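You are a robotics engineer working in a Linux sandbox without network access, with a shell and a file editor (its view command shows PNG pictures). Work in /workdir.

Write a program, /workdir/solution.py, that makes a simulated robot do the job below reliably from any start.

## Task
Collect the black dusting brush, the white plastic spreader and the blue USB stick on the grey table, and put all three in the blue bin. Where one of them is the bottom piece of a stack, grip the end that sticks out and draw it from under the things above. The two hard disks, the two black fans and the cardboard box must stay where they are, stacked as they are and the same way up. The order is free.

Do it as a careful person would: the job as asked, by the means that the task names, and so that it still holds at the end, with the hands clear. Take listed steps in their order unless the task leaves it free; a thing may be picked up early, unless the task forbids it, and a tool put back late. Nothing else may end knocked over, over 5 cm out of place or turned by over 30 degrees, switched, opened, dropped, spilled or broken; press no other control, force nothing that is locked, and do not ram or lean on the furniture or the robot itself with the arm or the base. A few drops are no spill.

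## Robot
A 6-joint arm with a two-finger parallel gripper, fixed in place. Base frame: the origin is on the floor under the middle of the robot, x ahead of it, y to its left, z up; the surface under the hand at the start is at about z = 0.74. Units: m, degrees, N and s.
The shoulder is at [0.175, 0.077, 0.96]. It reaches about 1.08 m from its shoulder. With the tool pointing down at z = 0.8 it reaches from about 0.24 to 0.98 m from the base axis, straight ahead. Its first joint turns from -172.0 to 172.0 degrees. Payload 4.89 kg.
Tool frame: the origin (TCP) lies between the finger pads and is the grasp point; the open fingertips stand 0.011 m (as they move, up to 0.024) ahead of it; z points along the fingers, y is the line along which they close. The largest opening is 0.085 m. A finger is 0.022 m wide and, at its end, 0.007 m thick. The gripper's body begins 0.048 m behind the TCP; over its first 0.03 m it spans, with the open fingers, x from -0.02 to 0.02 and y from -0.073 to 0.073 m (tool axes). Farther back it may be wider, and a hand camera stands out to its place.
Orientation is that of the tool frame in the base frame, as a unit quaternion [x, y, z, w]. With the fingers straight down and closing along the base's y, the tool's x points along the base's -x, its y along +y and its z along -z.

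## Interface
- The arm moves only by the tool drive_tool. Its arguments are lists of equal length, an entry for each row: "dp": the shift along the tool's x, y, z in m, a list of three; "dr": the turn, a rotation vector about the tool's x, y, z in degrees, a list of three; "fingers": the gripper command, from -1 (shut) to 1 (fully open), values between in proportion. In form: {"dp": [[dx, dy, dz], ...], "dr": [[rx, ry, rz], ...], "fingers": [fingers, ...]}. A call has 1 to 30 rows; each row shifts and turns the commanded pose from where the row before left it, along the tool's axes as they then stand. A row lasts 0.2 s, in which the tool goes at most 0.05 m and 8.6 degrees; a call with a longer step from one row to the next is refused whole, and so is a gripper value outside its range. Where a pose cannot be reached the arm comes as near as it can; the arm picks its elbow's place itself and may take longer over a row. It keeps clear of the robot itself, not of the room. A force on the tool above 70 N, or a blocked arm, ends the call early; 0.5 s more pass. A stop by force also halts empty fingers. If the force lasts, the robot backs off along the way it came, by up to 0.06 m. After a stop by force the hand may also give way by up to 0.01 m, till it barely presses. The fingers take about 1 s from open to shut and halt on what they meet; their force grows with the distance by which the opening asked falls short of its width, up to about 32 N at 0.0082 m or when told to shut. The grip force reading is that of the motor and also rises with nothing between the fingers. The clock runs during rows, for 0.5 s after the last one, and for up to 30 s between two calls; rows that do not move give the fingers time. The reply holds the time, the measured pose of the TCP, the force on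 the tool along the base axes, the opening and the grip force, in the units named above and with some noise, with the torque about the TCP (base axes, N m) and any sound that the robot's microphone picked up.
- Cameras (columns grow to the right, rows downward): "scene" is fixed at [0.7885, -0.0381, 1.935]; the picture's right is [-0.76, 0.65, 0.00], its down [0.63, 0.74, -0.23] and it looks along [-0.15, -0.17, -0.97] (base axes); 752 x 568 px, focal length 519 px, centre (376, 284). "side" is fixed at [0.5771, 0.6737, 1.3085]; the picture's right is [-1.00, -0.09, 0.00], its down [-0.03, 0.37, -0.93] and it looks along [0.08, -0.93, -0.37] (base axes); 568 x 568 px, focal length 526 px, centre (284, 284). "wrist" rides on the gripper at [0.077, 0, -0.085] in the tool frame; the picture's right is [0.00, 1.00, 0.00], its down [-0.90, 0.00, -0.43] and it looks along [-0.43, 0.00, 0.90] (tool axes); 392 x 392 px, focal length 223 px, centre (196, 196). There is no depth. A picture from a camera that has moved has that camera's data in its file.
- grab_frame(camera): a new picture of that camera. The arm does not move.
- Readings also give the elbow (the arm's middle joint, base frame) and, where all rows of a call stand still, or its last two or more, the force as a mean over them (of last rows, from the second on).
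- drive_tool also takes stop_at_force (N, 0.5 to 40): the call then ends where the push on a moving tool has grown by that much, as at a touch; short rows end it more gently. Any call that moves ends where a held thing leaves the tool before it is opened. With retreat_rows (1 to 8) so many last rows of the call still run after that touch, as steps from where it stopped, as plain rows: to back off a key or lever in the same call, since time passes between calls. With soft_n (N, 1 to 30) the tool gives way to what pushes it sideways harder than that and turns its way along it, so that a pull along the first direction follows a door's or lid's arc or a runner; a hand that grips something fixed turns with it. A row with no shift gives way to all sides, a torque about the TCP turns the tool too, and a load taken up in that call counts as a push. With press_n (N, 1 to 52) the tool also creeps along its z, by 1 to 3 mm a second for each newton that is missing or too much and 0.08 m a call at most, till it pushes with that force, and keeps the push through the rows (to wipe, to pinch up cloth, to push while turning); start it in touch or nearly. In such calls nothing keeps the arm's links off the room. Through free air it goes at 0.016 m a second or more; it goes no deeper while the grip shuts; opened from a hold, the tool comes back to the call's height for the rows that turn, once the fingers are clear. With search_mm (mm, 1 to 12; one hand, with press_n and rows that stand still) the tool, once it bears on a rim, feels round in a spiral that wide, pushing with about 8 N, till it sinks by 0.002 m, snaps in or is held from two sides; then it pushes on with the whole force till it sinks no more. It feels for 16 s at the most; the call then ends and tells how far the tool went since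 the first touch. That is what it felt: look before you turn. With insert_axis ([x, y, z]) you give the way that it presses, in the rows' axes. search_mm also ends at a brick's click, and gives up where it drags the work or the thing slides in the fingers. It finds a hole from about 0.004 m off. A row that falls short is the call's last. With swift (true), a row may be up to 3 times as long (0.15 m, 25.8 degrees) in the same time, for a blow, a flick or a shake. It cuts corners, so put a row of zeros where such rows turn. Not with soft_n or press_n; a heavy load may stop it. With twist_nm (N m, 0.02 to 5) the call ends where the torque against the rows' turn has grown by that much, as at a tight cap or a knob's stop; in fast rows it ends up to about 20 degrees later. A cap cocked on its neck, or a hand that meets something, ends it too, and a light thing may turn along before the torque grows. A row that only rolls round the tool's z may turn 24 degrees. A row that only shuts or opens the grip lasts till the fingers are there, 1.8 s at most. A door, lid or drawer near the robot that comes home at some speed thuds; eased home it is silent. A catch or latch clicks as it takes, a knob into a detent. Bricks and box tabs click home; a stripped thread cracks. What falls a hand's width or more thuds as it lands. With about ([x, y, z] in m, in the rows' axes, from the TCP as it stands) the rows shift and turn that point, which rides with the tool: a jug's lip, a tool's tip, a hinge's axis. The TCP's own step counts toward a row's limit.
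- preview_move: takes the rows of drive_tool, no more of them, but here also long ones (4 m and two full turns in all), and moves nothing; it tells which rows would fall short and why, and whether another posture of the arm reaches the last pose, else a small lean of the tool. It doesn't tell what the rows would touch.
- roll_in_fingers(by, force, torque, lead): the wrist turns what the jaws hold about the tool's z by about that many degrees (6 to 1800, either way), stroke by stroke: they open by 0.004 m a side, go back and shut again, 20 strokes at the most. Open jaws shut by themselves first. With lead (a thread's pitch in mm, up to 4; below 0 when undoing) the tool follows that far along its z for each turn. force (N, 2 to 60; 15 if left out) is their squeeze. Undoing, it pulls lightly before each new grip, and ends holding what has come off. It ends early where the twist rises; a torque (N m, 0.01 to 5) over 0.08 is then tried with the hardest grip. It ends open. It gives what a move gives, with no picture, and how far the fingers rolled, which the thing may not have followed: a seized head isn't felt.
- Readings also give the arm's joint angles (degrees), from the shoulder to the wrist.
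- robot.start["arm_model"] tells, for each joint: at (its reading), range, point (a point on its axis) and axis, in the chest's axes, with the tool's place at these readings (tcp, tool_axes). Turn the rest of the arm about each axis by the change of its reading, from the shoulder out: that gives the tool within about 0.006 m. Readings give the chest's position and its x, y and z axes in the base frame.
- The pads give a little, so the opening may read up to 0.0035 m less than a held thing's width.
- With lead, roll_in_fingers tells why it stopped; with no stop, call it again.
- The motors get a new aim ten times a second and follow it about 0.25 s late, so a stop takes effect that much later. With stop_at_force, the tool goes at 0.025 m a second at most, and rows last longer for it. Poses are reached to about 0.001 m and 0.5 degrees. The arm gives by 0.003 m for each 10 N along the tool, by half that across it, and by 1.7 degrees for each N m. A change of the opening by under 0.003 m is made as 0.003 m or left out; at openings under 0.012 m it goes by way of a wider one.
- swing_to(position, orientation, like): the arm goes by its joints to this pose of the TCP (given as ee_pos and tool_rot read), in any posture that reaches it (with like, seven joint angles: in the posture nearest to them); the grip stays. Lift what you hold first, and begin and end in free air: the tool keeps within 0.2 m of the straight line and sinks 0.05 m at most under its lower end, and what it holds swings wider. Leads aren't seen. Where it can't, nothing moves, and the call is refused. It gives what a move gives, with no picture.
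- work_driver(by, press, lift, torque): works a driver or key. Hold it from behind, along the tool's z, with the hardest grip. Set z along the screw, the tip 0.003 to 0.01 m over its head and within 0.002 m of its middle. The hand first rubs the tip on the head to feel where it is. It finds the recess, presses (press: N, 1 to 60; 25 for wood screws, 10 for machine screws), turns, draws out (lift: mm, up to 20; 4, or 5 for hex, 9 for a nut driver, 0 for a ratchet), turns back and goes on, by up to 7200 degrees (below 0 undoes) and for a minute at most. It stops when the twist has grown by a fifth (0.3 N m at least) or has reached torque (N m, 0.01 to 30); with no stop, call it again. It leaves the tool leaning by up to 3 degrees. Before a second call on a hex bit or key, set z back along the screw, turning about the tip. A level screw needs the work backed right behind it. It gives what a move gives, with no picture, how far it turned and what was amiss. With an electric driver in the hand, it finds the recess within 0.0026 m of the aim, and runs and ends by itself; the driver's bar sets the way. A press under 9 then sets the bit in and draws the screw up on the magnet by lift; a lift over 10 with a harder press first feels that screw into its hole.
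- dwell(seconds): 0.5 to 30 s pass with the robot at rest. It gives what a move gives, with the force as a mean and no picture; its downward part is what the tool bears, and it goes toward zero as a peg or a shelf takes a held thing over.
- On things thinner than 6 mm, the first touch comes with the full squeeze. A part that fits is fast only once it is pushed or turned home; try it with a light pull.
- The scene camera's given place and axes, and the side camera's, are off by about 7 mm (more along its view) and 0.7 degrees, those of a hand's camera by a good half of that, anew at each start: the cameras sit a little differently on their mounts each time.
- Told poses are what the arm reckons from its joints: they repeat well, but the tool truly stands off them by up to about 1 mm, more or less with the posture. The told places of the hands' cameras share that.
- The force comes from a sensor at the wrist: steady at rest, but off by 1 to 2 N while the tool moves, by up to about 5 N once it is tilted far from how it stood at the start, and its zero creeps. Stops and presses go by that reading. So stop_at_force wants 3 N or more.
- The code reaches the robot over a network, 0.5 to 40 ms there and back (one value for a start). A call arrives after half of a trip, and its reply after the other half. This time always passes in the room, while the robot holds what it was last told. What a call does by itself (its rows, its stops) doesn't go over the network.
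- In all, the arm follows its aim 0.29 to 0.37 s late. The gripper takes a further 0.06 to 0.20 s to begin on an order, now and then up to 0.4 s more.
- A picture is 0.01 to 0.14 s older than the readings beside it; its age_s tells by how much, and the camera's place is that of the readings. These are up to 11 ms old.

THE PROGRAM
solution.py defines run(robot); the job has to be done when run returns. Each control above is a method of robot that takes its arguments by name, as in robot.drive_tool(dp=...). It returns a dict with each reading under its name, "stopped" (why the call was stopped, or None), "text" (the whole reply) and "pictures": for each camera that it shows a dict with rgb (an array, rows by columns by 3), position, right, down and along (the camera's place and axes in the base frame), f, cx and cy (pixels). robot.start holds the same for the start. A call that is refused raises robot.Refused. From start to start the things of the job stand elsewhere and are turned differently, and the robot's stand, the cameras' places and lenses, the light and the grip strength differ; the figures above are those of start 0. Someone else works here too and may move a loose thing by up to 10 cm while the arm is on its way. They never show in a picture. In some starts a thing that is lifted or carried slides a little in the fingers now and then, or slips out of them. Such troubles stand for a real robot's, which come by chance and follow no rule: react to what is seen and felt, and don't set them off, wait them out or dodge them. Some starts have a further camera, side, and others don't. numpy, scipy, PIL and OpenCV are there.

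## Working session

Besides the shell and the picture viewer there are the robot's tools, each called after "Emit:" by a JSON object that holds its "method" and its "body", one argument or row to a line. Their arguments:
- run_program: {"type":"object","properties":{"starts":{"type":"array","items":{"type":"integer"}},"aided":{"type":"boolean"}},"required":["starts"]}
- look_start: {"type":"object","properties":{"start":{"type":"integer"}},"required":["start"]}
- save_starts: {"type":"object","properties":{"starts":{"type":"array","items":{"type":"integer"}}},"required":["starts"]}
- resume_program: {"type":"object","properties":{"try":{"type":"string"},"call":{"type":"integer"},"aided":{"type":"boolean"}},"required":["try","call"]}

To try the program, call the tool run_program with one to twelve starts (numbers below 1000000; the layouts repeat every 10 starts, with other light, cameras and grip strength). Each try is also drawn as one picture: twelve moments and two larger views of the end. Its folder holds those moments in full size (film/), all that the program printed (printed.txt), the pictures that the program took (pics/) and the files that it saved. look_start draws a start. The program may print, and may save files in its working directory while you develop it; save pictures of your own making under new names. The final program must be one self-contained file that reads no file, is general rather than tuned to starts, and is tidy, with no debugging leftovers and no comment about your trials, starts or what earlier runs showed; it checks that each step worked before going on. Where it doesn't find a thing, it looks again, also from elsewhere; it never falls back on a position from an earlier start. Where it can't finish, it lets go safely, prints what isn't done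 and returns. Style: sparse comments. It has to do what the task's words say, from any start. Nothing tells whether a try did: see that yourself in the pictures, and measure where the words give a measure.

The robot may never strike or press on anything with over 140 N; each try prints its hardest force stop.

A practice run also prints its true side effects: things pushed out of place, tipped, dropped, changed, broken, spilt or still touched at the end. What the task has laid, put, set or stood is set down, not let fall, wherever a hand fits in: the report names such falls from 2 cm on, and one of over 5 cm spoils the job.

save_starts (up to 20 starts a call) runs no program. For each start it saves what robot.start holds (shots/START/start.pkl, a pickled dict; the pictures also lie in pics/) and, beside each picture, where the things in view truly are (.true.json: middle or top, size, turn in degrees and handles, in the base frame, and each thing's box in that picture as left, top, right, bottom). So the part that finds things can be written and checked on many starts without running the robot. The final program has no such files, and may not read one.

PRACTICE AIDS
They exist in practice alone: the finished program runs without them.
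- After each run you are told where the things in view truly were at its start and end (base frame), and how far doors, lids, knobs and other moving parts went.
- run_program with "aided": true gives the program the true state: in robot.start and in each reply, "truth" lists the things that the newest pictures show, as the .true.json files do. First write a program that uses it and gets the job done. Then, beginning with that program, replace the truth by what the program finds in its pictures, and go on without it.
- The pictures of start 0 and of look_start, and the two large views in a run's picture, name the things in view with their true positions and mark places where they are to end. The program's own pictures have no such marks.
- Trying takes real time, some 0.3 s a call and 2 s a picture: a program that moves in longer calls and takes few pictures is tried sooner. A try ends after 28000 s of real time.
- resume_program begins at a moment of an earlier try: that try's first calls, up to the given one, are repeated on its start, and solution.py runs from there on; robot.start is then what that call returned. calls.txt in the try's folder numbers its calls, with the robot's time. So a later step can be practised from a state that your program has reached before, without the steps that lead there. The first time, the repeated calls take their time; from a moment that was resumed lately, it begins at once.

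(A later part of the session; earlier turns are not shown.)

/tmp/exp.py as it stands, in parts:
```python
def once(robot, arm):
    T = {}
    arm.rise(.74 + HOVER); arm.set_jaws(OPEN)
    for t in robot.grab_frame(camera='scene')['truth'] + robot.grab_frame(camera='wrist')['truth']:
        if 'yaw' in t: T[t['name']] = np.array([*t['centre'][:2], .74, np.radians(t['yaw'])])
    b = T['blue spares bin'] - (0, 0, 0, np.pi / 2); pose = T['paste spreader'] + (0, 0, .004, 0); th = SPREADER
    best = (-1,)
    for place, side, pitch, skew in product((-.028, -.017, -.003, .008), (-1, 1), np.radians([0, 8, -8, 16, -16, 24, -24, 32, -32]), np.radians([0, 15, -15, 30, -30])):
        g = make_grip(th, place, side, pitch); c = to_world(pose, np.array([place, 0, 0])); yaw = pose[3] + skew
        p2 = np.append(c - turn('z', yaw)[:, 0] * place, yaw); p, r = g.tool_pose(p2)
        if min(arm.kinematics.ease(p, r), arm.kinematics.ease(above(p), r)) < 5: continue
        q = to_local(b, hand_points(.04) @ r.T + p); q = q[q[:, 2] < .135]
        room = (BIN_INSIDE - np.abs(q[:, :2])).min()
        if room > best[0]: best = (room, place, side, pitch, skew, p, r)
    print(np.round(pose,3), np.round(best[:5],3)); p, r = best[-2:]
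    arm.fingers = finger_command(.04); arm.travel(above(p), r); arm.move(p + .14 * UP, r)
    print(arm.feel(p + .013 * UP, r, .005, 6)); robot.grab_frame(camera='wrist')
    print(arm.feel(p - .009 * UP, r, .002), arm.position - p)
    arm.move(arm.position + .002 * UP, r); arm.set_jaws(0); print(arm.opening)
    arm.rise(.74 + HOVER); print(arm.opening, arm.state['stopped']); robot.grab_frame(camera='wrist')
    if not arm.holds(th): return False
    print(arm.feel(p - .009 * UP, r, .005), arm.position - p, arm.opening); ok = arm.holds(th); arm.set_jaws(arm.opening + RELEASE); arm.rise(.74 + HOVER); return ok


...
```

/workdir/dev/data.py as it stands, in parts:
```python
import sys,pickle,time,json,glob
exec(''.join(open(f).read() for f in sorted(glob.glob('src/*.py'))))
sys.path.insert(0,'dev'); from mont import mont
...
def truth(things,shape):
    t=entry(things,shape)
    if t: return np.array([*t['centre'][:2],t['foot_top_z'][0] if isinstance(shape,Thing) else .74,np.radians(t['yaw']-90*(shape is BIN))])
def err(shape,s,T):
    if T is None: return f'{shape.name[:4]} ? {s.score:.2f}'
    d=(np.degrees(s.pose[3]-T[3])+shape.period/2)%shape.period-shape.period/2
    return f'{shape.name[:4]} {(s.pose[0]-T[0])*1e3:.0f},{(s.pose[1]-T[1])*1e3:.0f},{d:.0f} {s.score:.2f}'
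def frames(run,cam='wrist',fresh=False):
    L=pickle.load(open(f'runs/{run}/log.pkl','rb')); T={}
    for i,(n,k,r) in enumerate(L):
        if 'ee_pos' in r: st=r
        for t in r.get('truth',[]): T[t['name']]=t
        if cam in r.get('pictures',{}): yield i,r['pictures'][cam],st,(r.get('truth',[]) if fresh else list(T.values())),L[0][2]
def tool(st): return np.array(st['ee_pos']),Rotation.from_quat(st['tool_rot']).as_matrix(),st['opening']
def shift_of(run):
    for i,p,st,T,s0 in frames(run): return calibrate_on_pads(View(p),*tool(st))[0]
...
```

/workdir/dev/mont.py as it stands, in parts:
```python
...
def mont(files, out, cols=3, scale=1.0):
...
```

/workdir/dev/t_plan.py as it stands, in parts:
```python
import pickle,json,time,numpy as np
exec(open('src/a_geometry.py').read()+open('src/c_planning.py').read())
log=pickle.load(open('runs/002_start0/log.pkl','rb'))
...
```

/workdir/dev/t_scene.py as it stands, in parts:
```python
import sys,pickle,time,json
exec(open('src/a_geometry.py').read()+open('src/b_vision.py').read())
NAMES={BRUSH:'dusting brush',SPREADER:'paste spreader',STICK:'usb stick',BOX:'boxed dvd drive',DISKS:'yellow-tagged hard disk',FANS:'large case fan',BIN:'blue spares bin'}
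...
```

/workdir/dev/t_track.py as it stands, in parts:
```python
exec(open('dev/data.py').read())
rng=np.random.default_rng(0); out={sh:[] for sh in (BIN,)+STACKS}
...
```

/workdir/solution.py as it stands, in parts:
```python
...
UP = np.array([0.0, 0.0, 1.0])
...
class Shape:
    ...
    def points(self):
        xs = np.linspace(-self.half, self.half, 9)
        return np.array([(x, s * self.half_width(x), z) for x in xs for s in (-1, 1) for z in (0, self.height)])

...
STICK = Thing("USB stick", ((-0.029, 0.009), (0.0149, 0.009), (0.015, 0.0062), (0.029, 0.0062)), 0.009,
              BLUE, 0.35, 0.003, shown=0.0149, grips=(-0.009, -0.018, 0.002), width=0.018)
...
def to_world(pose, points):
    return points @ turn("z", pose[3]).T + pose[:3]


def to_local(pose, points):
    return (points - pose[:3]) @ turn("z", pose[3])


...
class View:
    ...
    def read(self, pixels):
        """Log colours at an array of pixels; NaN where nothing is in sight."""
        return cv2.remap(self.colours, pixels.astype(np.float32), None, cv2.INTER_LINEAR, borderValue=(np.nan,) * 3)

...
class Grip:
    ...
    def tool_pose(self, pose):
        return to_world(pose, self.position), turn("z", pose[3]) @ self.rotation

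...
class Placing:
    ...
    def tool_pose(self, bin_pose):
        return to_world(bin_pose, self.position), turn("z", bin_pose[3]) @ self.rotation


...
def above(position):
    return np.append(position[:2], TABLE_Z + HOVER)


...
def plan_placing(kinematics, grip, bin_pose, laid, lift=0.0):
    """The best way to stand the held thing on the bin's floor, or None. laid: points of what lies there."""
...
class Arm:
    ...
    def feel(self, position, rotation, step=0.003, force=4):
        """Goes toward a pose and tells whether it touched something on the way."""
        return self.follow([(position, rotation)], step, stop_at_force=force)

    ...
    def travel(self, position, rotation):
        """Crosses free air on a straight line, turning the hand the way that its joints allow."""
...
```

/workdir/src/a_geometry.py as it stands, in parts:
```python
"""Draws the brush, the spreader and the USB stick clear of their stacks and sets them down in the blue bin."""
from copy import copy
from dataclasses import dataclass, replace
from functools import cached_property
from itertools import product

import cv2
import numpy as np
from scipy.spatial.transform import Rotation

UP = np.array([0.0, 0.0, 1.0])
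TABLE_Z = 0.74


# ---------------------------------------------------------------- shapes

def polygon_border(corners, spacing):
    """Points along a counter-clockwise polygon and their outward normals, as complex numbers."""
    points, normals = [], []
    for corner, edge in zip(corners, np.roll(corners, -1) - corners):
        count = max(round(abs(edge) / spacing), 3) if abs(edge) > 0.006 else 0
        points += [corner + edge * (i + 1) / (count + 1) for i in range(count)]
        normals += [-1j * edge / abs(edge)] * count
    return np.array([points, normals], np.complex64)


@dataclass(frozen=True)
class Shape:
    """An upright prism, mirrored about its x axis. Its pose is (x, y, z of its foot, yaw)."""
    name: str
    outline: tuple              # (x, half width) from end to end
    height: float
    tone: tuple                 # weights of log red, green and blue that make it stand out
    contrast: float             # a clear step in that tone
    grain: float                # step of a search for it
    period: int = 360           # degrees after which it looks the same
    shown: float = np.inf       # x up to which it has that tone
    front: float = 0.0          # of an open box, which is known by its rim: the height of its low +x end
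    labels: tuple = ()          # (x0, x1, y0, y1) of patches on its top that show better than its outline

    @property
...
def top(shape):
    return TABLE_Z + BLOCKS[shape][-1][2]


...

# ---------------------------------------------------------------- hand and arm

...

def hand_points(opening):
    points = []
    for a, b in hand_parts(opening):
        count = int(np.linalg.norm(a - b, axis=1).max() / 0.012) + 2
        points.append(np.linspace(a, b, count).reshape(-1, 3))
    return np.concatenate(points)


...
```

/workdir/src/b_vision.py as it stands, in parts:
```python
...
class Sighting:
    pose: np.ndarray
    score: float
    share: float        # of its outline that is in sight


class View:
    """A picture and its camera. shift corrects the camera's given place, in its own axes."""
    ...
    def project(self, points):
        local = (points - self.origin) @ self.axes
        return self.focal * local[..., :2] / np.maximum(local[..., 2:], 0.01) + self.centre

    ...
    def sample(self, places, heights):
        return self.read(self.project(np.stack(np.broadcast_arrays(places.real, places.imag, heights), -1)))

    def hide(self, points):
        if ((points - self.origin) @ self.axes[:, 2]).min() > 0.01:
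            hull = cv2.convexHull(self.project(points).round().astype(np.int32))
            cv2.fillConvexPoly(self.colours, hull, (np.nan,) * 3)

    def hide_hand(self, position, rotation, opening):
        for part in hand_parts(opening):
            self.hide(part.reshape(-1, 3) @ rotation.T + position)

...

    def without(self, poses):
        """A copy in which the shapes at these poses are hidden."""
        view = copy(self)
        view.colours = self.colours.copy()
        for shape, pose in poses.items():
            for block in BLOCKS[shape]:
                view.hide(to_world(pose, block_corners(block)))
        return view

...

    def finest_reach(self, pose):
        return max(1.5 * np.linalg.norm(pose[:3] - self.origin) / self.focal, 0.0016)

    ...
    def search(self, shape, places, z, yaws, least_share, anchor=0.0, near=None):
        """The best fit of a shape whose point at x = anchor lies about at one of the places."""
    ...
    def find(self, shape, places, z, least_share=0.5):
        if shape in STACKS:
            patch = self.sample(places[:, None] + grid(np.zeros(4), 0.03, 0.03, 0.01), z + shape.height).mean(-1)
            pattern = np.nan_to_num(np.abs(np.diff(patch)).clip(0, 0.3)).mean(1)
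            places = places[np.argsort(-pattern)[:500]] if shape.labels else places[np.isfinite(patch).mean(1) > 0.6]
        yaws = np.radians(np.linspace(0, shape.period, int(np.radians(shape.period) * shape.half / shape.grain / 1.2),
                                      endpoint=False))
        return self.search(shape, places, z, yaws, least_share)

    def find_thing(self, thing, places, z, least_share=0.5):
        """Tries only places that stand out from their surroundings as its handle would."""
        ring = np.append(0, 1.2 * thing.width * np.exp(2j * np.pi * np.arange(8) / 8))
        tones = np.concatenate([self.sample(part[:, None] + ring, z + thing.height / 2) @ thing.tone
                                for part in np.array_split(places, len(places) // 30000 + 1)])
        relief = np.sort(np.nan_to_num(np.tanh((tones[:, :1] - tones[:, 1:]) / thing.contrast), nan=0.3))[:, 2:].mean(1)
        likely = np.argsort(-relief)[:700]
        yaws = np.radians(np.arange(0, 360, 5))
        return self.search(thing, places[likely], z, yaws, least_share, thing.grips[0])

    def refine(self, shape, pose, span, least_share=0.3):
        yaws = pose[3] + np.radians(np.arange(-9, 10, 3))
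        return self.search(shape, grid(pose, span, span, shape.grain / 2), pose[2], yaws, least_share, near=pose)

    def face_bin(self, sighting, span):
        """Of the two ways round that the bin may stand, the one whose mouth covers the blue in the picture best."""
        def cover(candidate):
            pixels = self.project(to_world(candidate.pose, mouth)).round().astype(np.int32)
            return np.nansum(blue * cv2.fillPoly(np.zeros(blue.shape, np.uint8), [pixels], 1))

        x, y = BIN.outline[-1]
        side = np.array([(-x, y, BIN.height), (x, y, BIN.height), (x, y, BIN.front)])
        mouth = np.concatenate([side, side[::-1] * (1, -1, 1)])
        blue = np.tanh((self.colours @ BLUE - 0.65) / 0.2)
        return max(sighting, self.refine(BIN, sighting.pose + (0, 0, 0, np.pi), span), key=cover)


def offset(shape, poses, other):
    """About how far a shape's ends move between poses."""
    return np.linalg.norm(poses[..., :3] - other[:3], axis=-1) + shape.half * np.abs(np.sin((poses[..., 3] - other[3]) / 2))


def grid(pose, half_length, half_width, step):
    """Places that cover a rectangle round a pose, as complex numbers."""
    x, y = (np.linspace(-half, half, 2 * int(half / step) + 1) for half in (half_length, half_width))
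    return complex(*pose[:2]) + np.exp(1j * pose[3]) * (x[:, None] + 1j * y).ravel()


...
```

Emit:
{"method": "resume_program", "body": {
  "try": "008_start12",
  "call": 72,
  "aided": true
}}

```text
start 12: the program ran to its end; ended at 185 s after 16 calls; force stops 0; side effects: spreader was dropped, not set down; paste spreader was let fall 14 cm into its place; picture: runs/011_start12/film.png
truly, at the start (base frame, m): dusting brush middle [0.692, -0.397, 0.744], turned -135.0 degrees; blue spares bin middle [0.969, -0.132, 0.802], turned -51.0 degrees; paste spreader middle [0.53, -0.22, 0.743], turned -135.0 degrees; usb stick middle [0.403, -0.488, 0.744], turned -135.0 degrees; white-tagged hard disk middle [0.601, -0.488, 0.779], turned -135.0 degrees; yellow-tagged hard disk middle [0.601, -0.487, 0.753], turned -135.0 degrees; large case fan middle [0.474, -0.276, 0.753], turned -135.0 degrees; small case fan middle [0.474, -0.276, 0.776], turned -135.0 degrees; boxed dvd drive middle [0.318, -0.573, 0.767], turned -135.0 degrees; small fan rotor middle [0.474, -0.276, 0.777], turned to 0.0 degrees (shut 0.0, open 360.0); large fan rotor middle [0.474, -0.276, 0.754], turned to 0.0 degrees (shut 0.0, open 360.0); computer mouse middle [0.601, -0.035, 0.759], turned -135.0 degrees
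truly, at the end (base frame, m): dusting brush middle [0.692, -0.397, 0.744], turned -135.0 degrees; blue spares bin middle [0.97, -0.132, 0.802], turned -51.0 degrees; paste spreader middle [1.021, -0.116, 0.746], turned -175.0 degrees; usb stick middle [0.983, -0.151, 0.748], turned 119.0 degrees; white-tagged hard disk middle [0.601, -0.488, 0.779], turned -135.0 degrees; yellow-tagged hard disk middle [0.601, -0.487, 0.753], turned -135.0 degrees; large case fan middle [0.473, -0.275, 0.752], turned -134.0 degrees; small case fan middle [0.473, -0.276, 0.775], turned -134.0 degrees; boxed dvd drive middle [0.318, -0.573, 0.767], turned -135.0 degrees
truly, parts that move: small fan rotor turns from 0 (shut) to 360 (open) degrees: 0 at the start, 0 to 0 on the way, 0 at the end; large fan rotor turns from 0 (shut) to 360 (open) degrees: 0 at the start, 0 to 0 on the way, 0 at the end
[ 1.021 -0.115  0.744 -3.054] [ 0.001 -0.003 -1.     0.419  0.   ]
False
True [-0.00019737 -0.00040852 -0.00271493]
0.008
0.008 None
True [-9.73733892e-05  1.91480932e-04  1.48506881e-03] 0.008
```

```bash
cd /workdir && python3 - <<'EOF'
s=open('/tmp/exp.py').read()
s=s.replace("skew, p, r)\n","skew, g, p, r)\n")
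s=s.replace("    print(arm.feel(p - .009 * UP, r, .005)","""    laid = np.concatenate([to_local(b, to_world(T['usb stick'], STICK.points()))])
    pl = plan_placing(arm.kinematics, best[5], b, laid); print(pl.room, pl.position); p, r = pl.tool_pose(b); arm.travel(above(p), r)
    print(arm.feel(p - .009 * UP, r, .005)""")
open('/tmp/exp.py','w').write(s)
EOF
cat src/a*.py src/b*.py src/c*.py src/d*.py /tmp/exp.py > solution.py
```

```text
(no output)
```

Emit:
{"method": "resume_program", "body": {
  "try": "008_start12",
  "call": 72,
  "aided": true
}}

```text
start 12: the program ran to its end; ended at 195 s after 18 calls; force stops 0; side effects: none; picture: runs/012_start12/film.png
truly, at the start (base frame, m): dusting brush middle [0.692, -0.397, 0.744], turned -135.0 degrees; blue spares bin middle [0.969, -0.132, 0.802], turned -51.0 degrees; paste spreader middle [0.53, -0.22, 0.743], turned -135.0 degrees; usb stick middle [0.403, -0.488, 0.744], turned -135.0 degrees; white-tagged hard disk middle [0.601, -0.488, 0.779], turned -135.0 degrees; yellow-tagged hard disk middle [0.601, -0.487, 0.753], turned -135.0 degrees; large case fan middle [0.474, -0.276, 0.753], turned -135.0 degrees; small case fan middle [0.474, -0.276, 0.776], turned -135.0 degrees; boxed dvd drive middle [0.318, -0.573, 0.767], turned -135.0 degrees; small fan rotor middle [0.474, -0.276, 0.777], turned to 0.0 degrees (shut 0.0, open 360.0); large fan rotor middle [0.474, -0.276, 0.754], turned to 0.0 degrees (shut 0.0, open 360.0); computer mouse middle [0.601, -0.035, 0.759], turned -135.0 degrees
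truly, at the end (base frame, m): dusting brush middle [0.692, -0.397, 0.744], turned -135.0 degrees; blue spares bin middle [0.97, -0.132, 0.802], turned -51.0 degrees; paste spreader middle [0.945, -0.179, 0.746], turned 94.0 degrees; usb stick middle [0.984, -0.151, 0.748], turned 119.0 degrees; white-tagged hard disk middle [0.601, -0.488, 0.779], turned -135.0 degrees; yellow-tagged hard disk middle [0.601, -0.487, 0.753], turned -135.0 degrees; large case fan middle [0.473, -0.275, 0.752], turned -134.0 degrees; small case fan middle [0.473, -0.276, 0.775], turned -134.0 degrees; boxed dvd drive middle [0.318, -0.573, 0.767], turned -135.0 degrees; computer mouse middle [0.601, -0.035, 0.759], turned -135.0 degrees
truly, parts that move: small fan rotor turns from 0 (shut) to 360 (open) degrees: 0 at the start, 0 to 0 on the way, 0 at the end; large fan rotor turns from 0 (shut) to 360 (open) degrees: 0 at the start, 0 to 0 on the way, 0 at the end
[ 1.021 -0.115  0.744 -3.054] [ 0.001 -0.003 -1.     0.419  0.   ]
False
True [-9.73733892e-05 -5.08519068e-04 -2.71493119e-03]
0.008
0.008 None
0.011954102706995248 [0.04720294 0.01835843 0.03141493]
True [ 0.00083024 -0.00082705  0.00158507] 0.008
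```

```bash
cd /workdir && mkdir -p old && cp -r src old/src_v1 && python3 - <<'EOF'
s=open('src/a_geometry.py').read()
tail=s[s.index('# ---------------------------------------------------------------- hand and arm'):]
head='''"""Draws the brush, the spreader and the USB stick clear of their stacks and sets them down in the blue bin."""
from copy import copy
from dataclasses import dataclass, replace
from functools import lru_cache
from itertools import product

import cv2
import numpy as np
from scipy.spatial.transform import Rotation

UP = np.array([0.0, 0.0, 1.0])
TABLE_Z = 0.74


# ---------------------------------------------------------------- shapes

PROBE = np.dtype([("point", "c8"), ("normal", "c8"), ("foot", "f4"), ("crest", "f4"), ("depth", "f4"),
                  ("tone", "f4", 3), ("signed", "?")])
# Weights of log red, green and blue.
BLUE, ORANGE, LIGHT, CREAM, ANY = np.array([(-1, 0, 1), (1, 0, -1), (0, 0.3, 0.7), (1, 0.3, -0.3), (1, 1, 1)])


def edge(path, heights, tone, contrast, spacing, depth=1.0):
    """Probes for a step in tone across a path of complex corners, with the shape to its left and this deep."""
    probes = []
    for corner, side in zip(path, np.diff(path)):
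        count = max(round(abs(side) / spacing), 3) if abs(side) > 0.006 else 0
        probes += [(corner + side * (i + 1) / (count + 1), -1j * side / abs(side), *heights, depth, tone / contrast,
                    tone is not ANY) for i in range(count)]
    return np.array(probes, PROBE)


def rectangle(x0, x1, y1, y0=None):
    y0 = -y1 if y0 is None else y0
    return np.array([x1, x0, x0, x1, x1]) + 1j * np.array([y1, y1, y0, y0, y1])


def mirrored(*side):
    """A path round the -x end of a shape, from the corners on its +y side."""
    return np.concatenate([side, np.conj(side[::-1])])


def blocks(*spans):
    """Opposite corners of blocks that are given as (x0, x1, y0, y1, height)."""
    return np.array([((x0, y0, 0), (x1, y1, height)) for x0, x1, y0, y1, height in spans])


def bars(*spans):
    return blocks(*[(x0, x1, -y, y, height) for x0, x1, y, height in spans])


@dataclass(eq=False)
class Shape:
    """Something that stands level. Its pose is (x, y, z of its foot, yaw)."""
    name: str
    blocks: np.ndarray
    probes: np.ndarray          # on the edges that it is known by
    grain: float                # step of a search for it
    period: int                 # degrees after which it looks the same

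    def __post_init__(self):
        self.size = self.blocks[:, 1].max(0)
        self.half, _, self.height = self.size
        self.corners = np.array([corner for block in self.blocks for corner in product(*block.T)])
        self.spine = np.linspace((-self.half, 0, self.height / 2), (self.half, 0, self.height / 2), 9)


@dataclass(eq=False)
class Thing(Shape):
    """A flat thing to be collected; its x axis runs from its free end to its head."""
    grips: tuple                # (x, width) for the fingers, the best first
    anchor: float               # x of the part that stands out most
    clear: float                # score from which a fit is believed at once


TABLE = Shape("table", bars((-0.6, 0.6, 0.3475, 0)), edge(rectangle(-0.6, 0.6, 0.3475), (0, 0), BLUE, 0.12, 0.086),
              0.03, 180)
BOX = Shape("box", bars((-0.085, 0.085, 0.1, 0.055)),
            edge(rectangle(-0.085, 0.085, 0.1), (0, 0.055), ORANGE, 0.25, 0.017), 0.012, 180)
FANS = Shape("fans", bars((-0.06, 0.06, 0.06, 0.026), (-0.04, 0.04, 0.04, 0.049)),
             edge(rectangle(-0.0595, 0.0595, 0.0595), (0, 0.025), -LIGHT, 0.45, 0.011), 0.01, 90)
DISKS = Shape("disks", bars((-0.051, 0.051, 0.0735, 0.053)),
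              np.hstack([edge(rectangle(*label), (0.052, 0.052), LIGHT, 0.15, 0.01)
                         for label in ((-0.04, 0.04, 0.062, -0.02), (0.011, 0.041, -0.043, -0.059))]), 0.005, 360)
STACKS = (BOX, FANS, DISKS)

BIN_FLOOR, BIN_FRONT, BIN_RIM = 0.004, 0.066, 0.125
BIN_INSIDE = np.array([0.104, 0.066])       # half length and half width at its floor
BIN_FLARE = 0.0035
RIM = rectangle(-0.114, 0.114, 0.0725)
MOUTH = np.array([(x, s * 0.0725, z) for s in (-1, 1)
                  for x, z in ((-0.114, BIN_RIM), (0.114, BIN_RIM), (0.114, BIN_FRONT))[::s]])
BIN = Shape("bin", blocks((-0.118, 0.118, 0.068, 0.075, BIN_RIM), (-0.118, 0.118, -0.075, -0.068, BIN_RIM),
                          (-0.118, -0.104, -0.075, 0.075, BIN_RIM), (0.104, 0.118, -0.075, 0.075, BIN_FRONT)),
            np.hstack([edge(RIM[:4], (BIN_RIM, BIN_RIM), BLUE, 0.28, 0.017),
                       edge(RIM[3:], (BIN_FRONT, BIN_FRONT), BLUE, 0.28, 0.017)]), 0.008, 360)

HANDLE = mirrored(0.018 + 0.0148j, -0.013 + 0.0068j, -0.0775 + 0.005j)
BRISTLES = mirrored(0.018 - 0.0148j, 0.0775 - 0.016j)
BRUSH = Thing("dusting brush", bars((-0.0775, 0.005, 0.0105, 0.008), (0.005, 0.0775, 0.016, 0.008)),
              np.hstack([edge(HANDLE, (0, 0.008), -LIGHT, 0.5, 0.0085, 0.005),
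                         edge(BRISTLES, (0, 0.008), ANY, 0.3, 0.0085, 0.005)]), 0.003, 360,
              grips=((-0.028, 0.021), (-0.045, 0.021), (-0.06, 0.021), (-0.01, 0.021), (0.032, 0.031)),
              anchor=-0.028, clear=0.75)
SPATULA = np.append(mirrored(0.041 + 0.008j, 0.019 + 0.008j, 0.019 + 0.004j, -0.041 + 0.004j), 0.041 + 0.008j)
SPREADER = Thing("spreader", bars((-0.041, 0.019, 0.004, 0.005), (0.019, 0.041, 0.008, 0.005)),
                 edge(SPATULA, (0, 0.005), CREAM, 0.13, 0.0045, 0.004), 0.002, 360,
                 grips=((-0.017, 0.008), (-0.028, 0.008), (-0.003, 0.008), (0.029, 0.016)), anchor=-0.017, clear=0.8)
CASE, PLUG = rectangle(-0.029, 0.015, 0.009), rectangle(0.015, 0.029, 0.0062)
STICK = Thing("USB stick", bars((-0.029, 0.015, 0.009, 0.009), (0.015, 0.029, 0.0062, 0.007)),
              np.hstack([edge(CASE, (0, 0.008), BLUE, 0.35, 0.004, 0.006),
                         edge(PLUG, (0.002, 0.007), ANY, 0.3, 0.007, 0.005)]), 0.003, 360,
              grips=((-0.009, 0.018), (-0.018, 0.018), (0.002, 0.018)), anchor=-0.007, clear=0.7)
THINGS = (STICK, SPREADER, BRUSH)

# How the things show on the bin's blue floor.
ON_BLUE = {
    BRUSH: replace(BRUSH, probes=np.hstack([edge(path, (0, 0.008), ORANGE, 0.45, 0.0085, 0.005)
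                                            for path in (HANDLE, BRISTLES)])),
    SPREADER: replace(SPREADER, probes=edge(SPATULA, (0, 0.005), CREAM, 0.6, 0.0045, 0.004)),
    STICK: replace(STICK, anchor=0.022, probes=np.hstack([
        edge(PLUG, (0.002, 0.007), ORANGE, 0.35, 0.003, 0.005),
        edge(rectangle(-0.02, -0.001, 0.0027), (0.009, 0.009), ORANGE, 0.15, 0.006, 0.002),
        edge(CASE[:4], (0, 0.008), ANY, 0.12, 0.008, 0.003)]))}


def turn(axis, angle):
    return Rotation.from_rotvec(np.multiply.outer(angle, np.eye(3)["xyz".index(axis)])).as_matrix()


def unit(v):
    return v / np.linalg.norm(v, axis=-1, keepdims=True)


def to_world(pose, points):
    return points @ turn("z", pose[3]).T + pose[:3]


def to_local(pose, points):
    return (points - pose[:3]) @ turn("z", pose[3])


def block_distances(shape, pose, points):
    """Distances from points to each of a shape's blocks."""
    local = to_local(pose, points)[..., None, :]
    return np.linalg.norm(local - np.clip(local, shape.blocks[:, 0], shape.blocks[:, 1]), axis=-1)


def inset(shape, pose, points):
    """How far points lie within a shape's footprint; negative outside it."""
    return (shape.size - np.abs(to_local(pose, points)))[..., :2].min(-1)


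'''
tail=tail.replace("def hand_points(opening):","@lru_cache\ndef hand_points(opening):")
open('src/a_geometry.py','w').write(head+tail)

s=open('src/b_vision.py').read()
s=s.replace('''    share: float        # of its outline that is in sight
''','''    share: float        # of its edges that is in sight
''')
a=s.index("    def without(self, poses):"); b=s.index("    def finest_reach")
s=s[:a]+'''    def covered_by(self, corners):
        pixels = self.project(corners).round().astype(np.int32)
        return cv2.fillPoly(np.zeros(self.colours.shape[:2], np.uint8), [pixels], 1) > 0

    def without(self, poses):
        """A copy in which the shapes at these poses are hidden."""
        view = copy(self)
        view.colours = self.colours.copy()
        for shape, pose in poses.items():
            view.hide(to_world(pose, shape.corners))
        return view

    def through(self, corners):
        """A copy that shows only what is seen through a polygon."""
        view = copy(self)
        view.colours = np.where(self.covered_by(corners)[..., None], self.colours, np.float32(np.nan))
        return view

    def rate(self, shape, poses, reach):
        """For each pose, how clearly the shape's edges show (at best 1) and the share of them that is in sight."""
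        probes, poses, reach = shape.probes, poses.astype(np.float32), np.float32(reach)
        spin = np.exp(1j * poses[:, 3:])
        places, outward = poses[:, :1] + 1j * poses[:, 1:2] + spin * probes["point"], spin * probes["normal"]
        # A wall that faces the camera ends the silhouette with its foot, any other with its top.
        facing = ((complex(*self.origin[:2]) - places) * outward.conj()).real > 0
        heights = poses[:, 2:3] + np.where(facing, probes["foot"], probes["crest"])
        inside = self.sample(places - np.minimum(reach, probes["depth"]) * outward, heights)
        red, green, blue = np.moveaxis((inside - self.sample(places + reach * outward, heights)) * probes["tone"], -1, 0)
        marks = np.where(probes["signed"], red + green + blue, np.maximum.reduce(np.abs([red, green, blue])))
        seen = np.isfinite(marks).sum(1)
        return np.nansum(np.tanh(marks), axis=1) / (seen + 2), seen / len(probes)

'''+s[b:]
s=s.replace("if shape.labels else","if shape is DISKS else")
a=s.index("    def find_thing("); b=s.index("    def refine(")
s=s[:a]+'''    def find_thing(self, thing, places, z, least_share=0.5):
        """Tries only places that stand out from their surroundings as its anchor would."""
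        ring = np.append(0, 1.2 * thing.grips[0][1] * np.exp(2j * np.pi * np.arange(8) / 8))
        tones = np.concatenate([self.sample(part[:, None] + ring, z + thing.height / 2) @ thing.probes["tone"][0]
                                for part in np.array_split(places, len(places) // 30000 + 1)])
        relief = np.sort(np.nan_to_num(np.tanh(tones[:, :1] - tones[:, 1:]), nan=0.3))[:, 2:].mean(1)
        likely = np.argsort(-relief)[:min(700, len(places) // 10)]
        return self.search(thing, places[likely], z, np.radians(np.arange(0, 360, 5)), least_share, thing.anchor)

'''+s[b:]
a=s.index("        def cover(candidate):"); b=s.index("def offset(")
s=s[:a]+'''        blue = np.tanh((self.colours @ BLUE - 0.65) / 0.2)
        return max(sighting, self.refine(BIN, sighting.pose + (0, 0, 0, np.pi), span),
                   key=lambda candidate: np.nansum(blue[self.covered_by(to_world(candidate.pose, MOUTH))]))


'''+s[b:]
open('src/b_vision.py','w').write(s)
EOF
cat > /tmp/a.py <<'EOF'
import glob
exec(open('dev/data.py').read().replace("sorted(glob.glob('src/*.py'))","sorted(glob.glob('src/[ab]*.py'))"))
print([(s.name,len(s.probes)) for s in (TABLE,BIN,*STACKS,*THINGS,*ON_BLUE.values())]); print(MOUTH)
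# in-bin scores, true and false
out={t:[] for t in THINGS}; fal={t:[] for t in THINGS}; t0=time.time()
for run in ['005_start0','005_start1','005_start7','005_start9','006_start10','006_start11','006_start12','006_start13']:
    sh=shift_of(run)
    for i,p,st,T,s0 in frames(run):
        b=truth(T,BIN)
        if b is None: continue
        v=View(p,sh); v.hide_hand(*tool(st))
        if np.linalg.norm(v.origin[:2]-b[:2])>.2 or st['ee_pos'][2]<.9 or st['opening']<.03: continue
        v=v.through(to_world(b,MOUTH))
        for th in THINGS:
            t=truth(T,th); s=v.find_thing(ON_BLUE[th],grid(b,*BIN_INSIDE,th.grain),.744)
            if t is not None and inset(BIN,b,t[:3])>0 and t[2]<.77: out[th].append(f'[{run[-2:]}.{i}] '+err(th,s,t)[5:]+f'/{s.share:.1f}')
            else: fal[th].append(round(float(s.score),2))
for th in THINGS: print(th.name,' '.join(out[th])); print('  false',sorted(fal[th])[-12:],len(fal[th]))
print(time.time()-t0)
EOF
python3 /tmp/a.py
```

```text
[('table', 44), ('bin', 44), ('box', 44), ('fans', 44), ('disks', 44), ('USB stick', 42), ('spreader', 43), ('dusting brush', 45), ('dusting brush', 45), ('spreader', 43), ('USB stick', 39)]
[[ 0.114  -0.0725  0.066 ]
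 [ 0.114  -0.0725  0.125 ]
 [-0.114  -0.0725  0.125 ]
 [-0.114   0.0725  0.125 ]
 [ 0.114   0.0725  0.125 ]
 [ 0.114   0.0725  0.066 ]]
USB stick [t0.95] 0,-39,96 0.66/1.0 [t1.77] -2,1,3 0.78/1.0 [t1.79] -1,2,2 0.79/1.0 [t7.90] -3,2,-1 0.76/1.0 [t7.92] -1,3,2 0.77/1.0 [t9.77] -5,-5,-5 0.86/1.0 [t9.100] 16,60,-136 0.71/1.0 [10.30] -2,1,-1 0.89/1.0 [10.32] -1,-1,-0 0.90/1.0 [10.59] -2,2,1 0.89/1.0 [11.132] -26,34,-2 0.79/1.0 [12.60] -4,-1,-1 0.84/1.0 [12.80] 3,3,-4 0.83/1.0 [12.99] 5,4,1 0.84/1.0 [12.124] 42,32,-143 0.79/1.0 [13.75] -45,-43,101 0.78/1.0
  false [0.55, 0.55, 0.59, 0.63] 4
spreader [t0.95] -1,1,-0 0.81/1.0 [t1.77] -1,1,0 0.66/1.0 [t1.79] 1,2,0 0.68/1.0 [t7.90] 1,0,-1 0.79/1.0 [t7.92] -7,-0,-0 0.61/1.0 [t9.77] -2,-4,-0 0.93/1.0 [t9.100] -0,-4,-0 0.91/1.0 [11.132] 0,-1,0 0.93/1.0 [12.60] -1,-2,-0 0.92/1.0 [12.80] 5,2,0 0.92/1.0 [12.99] 4,2,0 0.92/1.0 [12.124] 0,-1,-2 0.74/1.0 [13.75] 0,-2,-0 0.92/1.0
  false [0.32, 0.35, 0.36, 0.39, 0.45, 0.58, 0.71] 7
dusting brush [t0.95] -2,1,-0 0.45/1.0 [t1.77] 0,7,-1 0.77/0.9 [t1.79] 0,6,-1 0.74/1.0 [t7.90] -0,-4,1 0.69/1.0 [t7.92] -0,-4,1 0.68/1.0 [t9.100] -19,-115,-0 0.68/0.6 [10.59] -0,1,-0 0.72/1.0 [12.124] 2,-2,2 0.64/1.0 [13.75] -83,-2,179 0.65/0.8
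  false [0.26, 0.3, 0.3, 0.38, 0.39, 0.47, 0.53, 0.67, 0.67, 0.68, 0.75] 11
8.257116317749023
```

```bash
cd /workdir && cat >> dev/data.py <<'EOF'
def marks(v,p,sh,pose,im,scale):
    pr=sh.probes; sp=np.exp(1j*pose[3]); pl=complex(*pose[:2])+sp*pr['point']; ow=sp*pr['normal']
    fa=((complex(*v.origin[:2])-pl)*ow.conj()).real>0; h=np.where(fa,pr['foot'],pr['crest'])+pose[2]; r=v.finest_reach(pose)
    d=(v.sample((pl-np.minimum(r,pr['depth'])*ow)[None],h[None])-v.sample((pl+r*ow)[None],h[None]))[0]*pr['tone']; m=np.tanh(np.where(pr['signed'],d.sum(1),np.abs(d).max(1)))
    for q,k in zip(v.project(np.c_[pl.real,pl.imag,h]),m): cv2.circle(im,tuple(((q+.5)*scale).astype(int).tolist()),1,(0,255,0) if k>.6 else (255,0,0) if k==k else (255,255,0),-1)
def big(p,scale): return cv2.resize(p['rgb'],None,fx=scale,fy=scale,interpolation=cv2.INTER_CUBIC)
def crop(v,im,point,scale,r=190):
    c=np.clip(((v.project(np.array(point))+.5)*scale).astype(int),r,np.array(im.shape[1::-1])-r); return np.ascontiguousarray(im[c[1]-r:c[1]+r,c[0]-r:c[0]+r])
def frame(run,n,cam='wrist'):
    for f in frames(run,cam):
        if f[0]==n: return f
EOF
cat > /tmp/b.py <<'EOF'
exec(open('dev/data.py').read().replace("sorted(glob.glob('src/*.py'))","sorted(glob.glob('src/[ab]*.py'))"))
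ims=[]
for run,n in (('005_start0',95),('005_start1',77),('005_start7',92),('005_start9',100),('006_start10',59),('006_start11',132),('006_start12',124),('006_start13',75)):
    i,p,st,T,s0=frame(run,n); b=truth(T,BIN); v=View(p,shift_of(run)); v.hide_hand(*tool(st)); v=v.through(to_world(b,MOUTH)); S=2.0; im=big(p,S)
    for th in THINGS:
        s=v.find_thing(ON_BLUE[th],grid(b,*BIN_INSIDE,th.grain),.744)
        if th is BRUSH: marks(v,p,ON_BLUE[th],s.pose,im,S)
    ims.append(crop(v,im,b[:3],S,170))
mont(ims,'/tmp/m.png',4)
EOF
python3 /tmp/b.py
```

```text
(no output)
```

View /tmp/m.png

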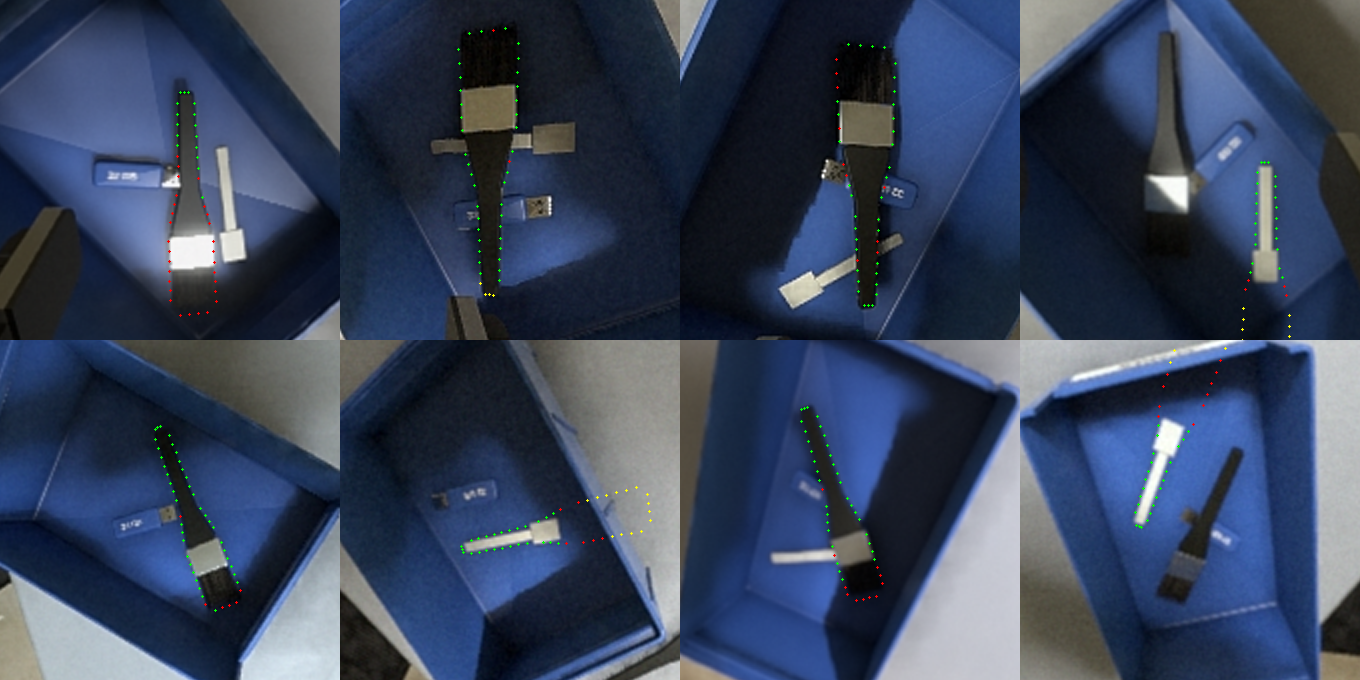

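```bash
cd /workdir && python3 - <<'EOF'
s=open('src/a_geometry.py').read()
s=s.replace('''MOUTH = np.array([(x, s * 0.0725, z) for s in (-1, 1)
                  for x, z in ((-0.114, BIN_RIM), (0.114, BIN_RIM), (0.114, BIN_FRONT))[::s]])''','''MOUTH = np.array([(x, s * 0.069, z) for s in (-1, 1)
                  for x, z in ((-0.108, BIN_RIM), (0.108, BIN_RIM), (0.108, BIN_FRONT))[::s]])''')
s=s.replace('''BLUE, ORANGE, LIGHT, CREAM, ANY = np.array([(-1, 0, 1), (1, 0, -1), (0, 0.3, 0.7), (1, 0.3, -0.3), (1, 1, 1)])''',
'''BLUE, ORANGE, LIGHT, CREAM, BROWN, ANY = np.array([(-1, 0, 1), (1, 0, -1), (0, 0.3, 0.7), (1, 0.3, -0.3),
                                                   (0.3, 0, -1), (1, 1, 1)])''')
s=s.replace('''np.hstack([edge(path, (0, 0.008), ORANGE, 0.45, 0.0085, 0.005)
                                            for path in (HANDLE, BRISTLES)])''','''np.hstack([edge(HANDLE, (0, 0.008), BROWN, 0.3, 0.0085, 0.005),
                                            edge(BRISTLES, (0, 0.008), ANY, 0.3, 0.0085, 0.005)])''')
s=s.replace("CREAM, 0.6,","CREAM, 0.5,")
open('src/a_geometry.py','w').write(s)
EOF
sed -i 's/th.grain),.744)/th.grain),.744,.8)/; s/fal\[th\].append(round(float(s.score),2))/fal[th].append((round(float(s.score),2),f"{run[-2:]}.{i}"))/; s/^print(\[(s.name.*//; s/\[-12:\]/[-6:]/' /tmp/a.py; python3 /tmp/a.py
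```

```text
USB stick [t0.95] 0,-39,96 0.66/1.0 [t1.77] -2,1,3 0.78/1.0 [t1.79] -1,2,2 0.79/1.0 [t7.90] -3,2,-1 0.76/1.0 [t7.92] -1,3,2 0.77/1.0 [t9.77] -5,-5,-5 0.86/1.0 [t9.100] 16,60,-136 0.71/1.0 [10.30] -2,2,-0 0.89/0.9 [10.32] -1,-1,-0 0.90/1.0 [10.59] -2,2,1 0.89/1.0 [11.132] -26,34,-2 0.79/1.0 [12.60] -4,-1,-1 0.84/1.0 [12.80] 3,3,-4 0.83/1.0 [12.99] 5,4,1 0.84/1.0 [12.124] 42,32,-143 0.79/1.0 [13.75] -45,-43,101 0.78/1.0
  false [(0.44, '12.4'), (0.53, '11.4'), (0.59, '13.4'), (0.63, '10.4')] 4
spreader [t0.95] -1,1,-0 0.86/1.0 [t1.77] -1,1,0 0.69/1.0 [t1.79] 1,2,0 0.70/1.0 [t7.90] 1,0,-1 0.81/1.0 [t7.92] -7,-0,-0 0.64/1.0 [t9.77] -1,-3,-0 0.94/1.0 [t9.100] -0,-4,-0 0.93/1.0 [11.132] 1,-1,-0 0.94/1.0 [12.60] -1,-2,-0 0.94/1.0 [12.80] 5,2,0 0.94/1.0 [12.99] 5,2,0 0.94/1.0 [12.124] 1,-1,-3 0.76/1.0 [13.75] 0,-2,-0 0.94/1.0
  false [(0.37, '13.4'), (0.39, '12.4'), (0.4, '11.4'), (0.44, '10.32'), (0.51, '10.59'), (0.53, '10.30')] 7
dusting brush [t0.95] 4,-2,0 0.77/1.0 [t1.77] 1,6,-1 0.94/0.9 [t1.79] 1,5,-2 0.93/1.0 [t7.90] 1,-3,2 0.87/1.0 [t7.92] 1,-4,1 0.88/1.0 [t9.100] 3,-1,-1 0.77/1.0 [10.59] -0,2,-0 0.91/1.0 [12.124] 1,-4,2 0.90/1.0 [13.75] 5,-3,-2 0.82/1.0
  false [(0.46, '10.4'), (0.48, '11.4'), (0.57, '12.80'), (0.57, '12.99'), (0.64, '13.4'), (0.68, '10.32')] 11
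8.608235359191895
```

```bash
cd /workdir && cat > /tmp/b.py <<'EOF'
exec(open('dev/data.py').read().replace("sorted(glob.glob('src/*.py'))","sorted(glob.glob('src/[ab]*.py'))"))
ims=[]
for run,n,th in (('006_start10',4,STICK),('006_start13',4,STICK),('006_start13',4,BRUSH),('006_start10',32,BRUSH)):
    i,p,st,T,s0=frame(run,n); b=truth(T,BIN); v=View(p,shift_of(run)); v.hide_hand(*tool(st)); v=v.through(to_world(b,MOUTH)); S=2.0; im=big(p,S)
    s=v.find_thing(ON_BLUE[th],grid(b,*BIN_INSIDE,th.grain),.744,.8)
    marks(v,p,ON_BLUE[th],s.pose,im,S)
    ims.append(crop(v,im,b[:3],S,170))
mont(ims,'/tmp/m.png',4)
EOF
python3 /tmp/b.py
```

```text
(no output)
```

View /tmp/m.png

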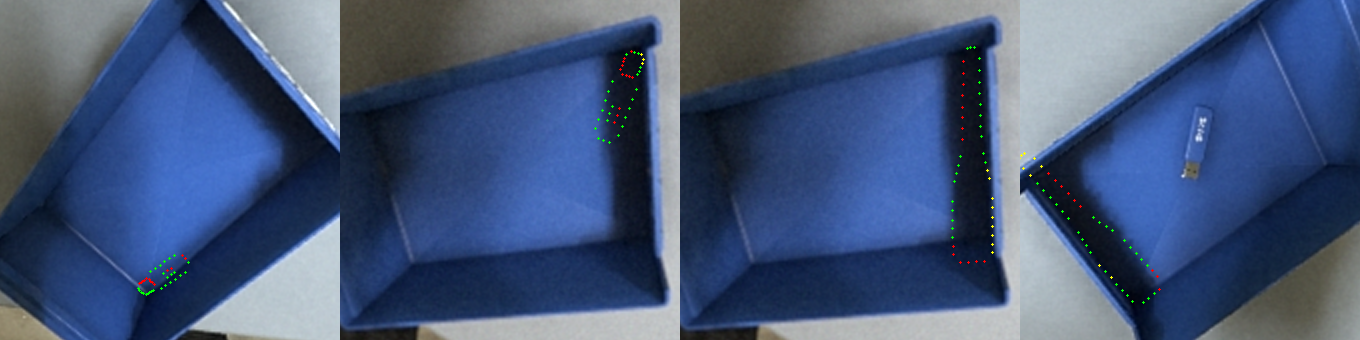

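```bash
cd /workdir && cat > /tmp/b.py <<'EOF'
exec(open('dev/data.py').read().replace("sorted(glob.glob('src/*.py'))","sorted(glob.glob('src/[ab]*.py'))"))
for run in ['005_start0','005_start1','005_start7','005_start9','006_start10','006_start11','006_start12','006_start13']:
    sh=shift_of(run); o=[]
    for i,p,st,T,s0 in frames(run):
        b=truth(T,BIN)
        if b is None: continue
        v=View(p,sh); v.hide_hand(*tool(st))
        if np.linalg.norm(v.origin[:2]-b[:2])>.2 or st['ee_pos'][2]<.9 or st['opening']<.03: continue
        v=v.through(to_world(b,MOUTH)); pl=grid(b,*BIN_INSIDE,.002); bl=(v.sample(pl[None],.748)@BLUE)[0]; free=np.isfinite(bl); P=np.c_[pl.real,pl.imag,0*pl.real]; s=f'[{i}]'
        for th in THINGS:
            t=truth(T,th)
            if t is not None and inset(BIN,b,t[:3])>0 and t[2]<.77:
                free&=inset(th,t,P)<-.012; a=to_world(t,np.array([ON_BLUE[th].anchor,0,0])); m=np.abs(pl-complex(*a[:2]))<.006
                s+=f' {th.name[0]}{np.nanmin(np.r_[bl[m],9]):.2f}'
        o.append(s+f' fl {bl[free].min():.2f}/{np.percentile(bl[free],2):.2f}/{np.median(bl[free]):.2f}')
    print(run[-2:],' '.join(o))
EOF
python3 /tmp/b.py
```

```text
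t0 [95] U-0.05 s-0.06 d-0.01 fl 0.14/0.25/0.56
t1 [77] U-0.39 s-0.47 d-0.31 fl 0.29/0.36/0.60 [79] U-0.37 s-0.50 d-0.27 fl 0.26/0.37/0.62
t7 [90] U-0.28 s-0.28 d-0.26 fl 0.32/0.38/0.66 [92] U-0.29 s-0.28 d-0.28 fl 0.31/0.38/0.67
t9 [77] U-0.29 s-0.10 fl 0.43/0.51/0.86 [100] U-0.19 s-0.14 d-0.08 fl 0.33/0.42/0.62
10 [4] fl 0.42/0.57/1.01 [30] U-0.18 fl 0.35/0.45/0.90 [32] U-0.20 fl 0.40/0.56/0.97 [59] U-0.22 d-0.10 fl 0.36/0.52/0.88
11 [4] fl 0.48/0.56/0.86 [132] U0.11 s-0.07 fl 0.31/0.40/0.61
12 [4] fl 0.36/0.39/0.86 [60] U-0.25 s-0.02 fl 0.38/0.40/0.82 [80] U-0.21 s-0.02 fl 0.46/0.48/0.89 [99] U-0.24 s-0.01 fl 0.46/0.49/0.89 [124] U-0.11 s-0.02 d-0.10 fl 0.35/0.38/0.78
13 [4] fl 0.40/0.53/0.88 [75] U-0.18 s-0.03 d-0.16 fl 0.41/0.50/0.93
```

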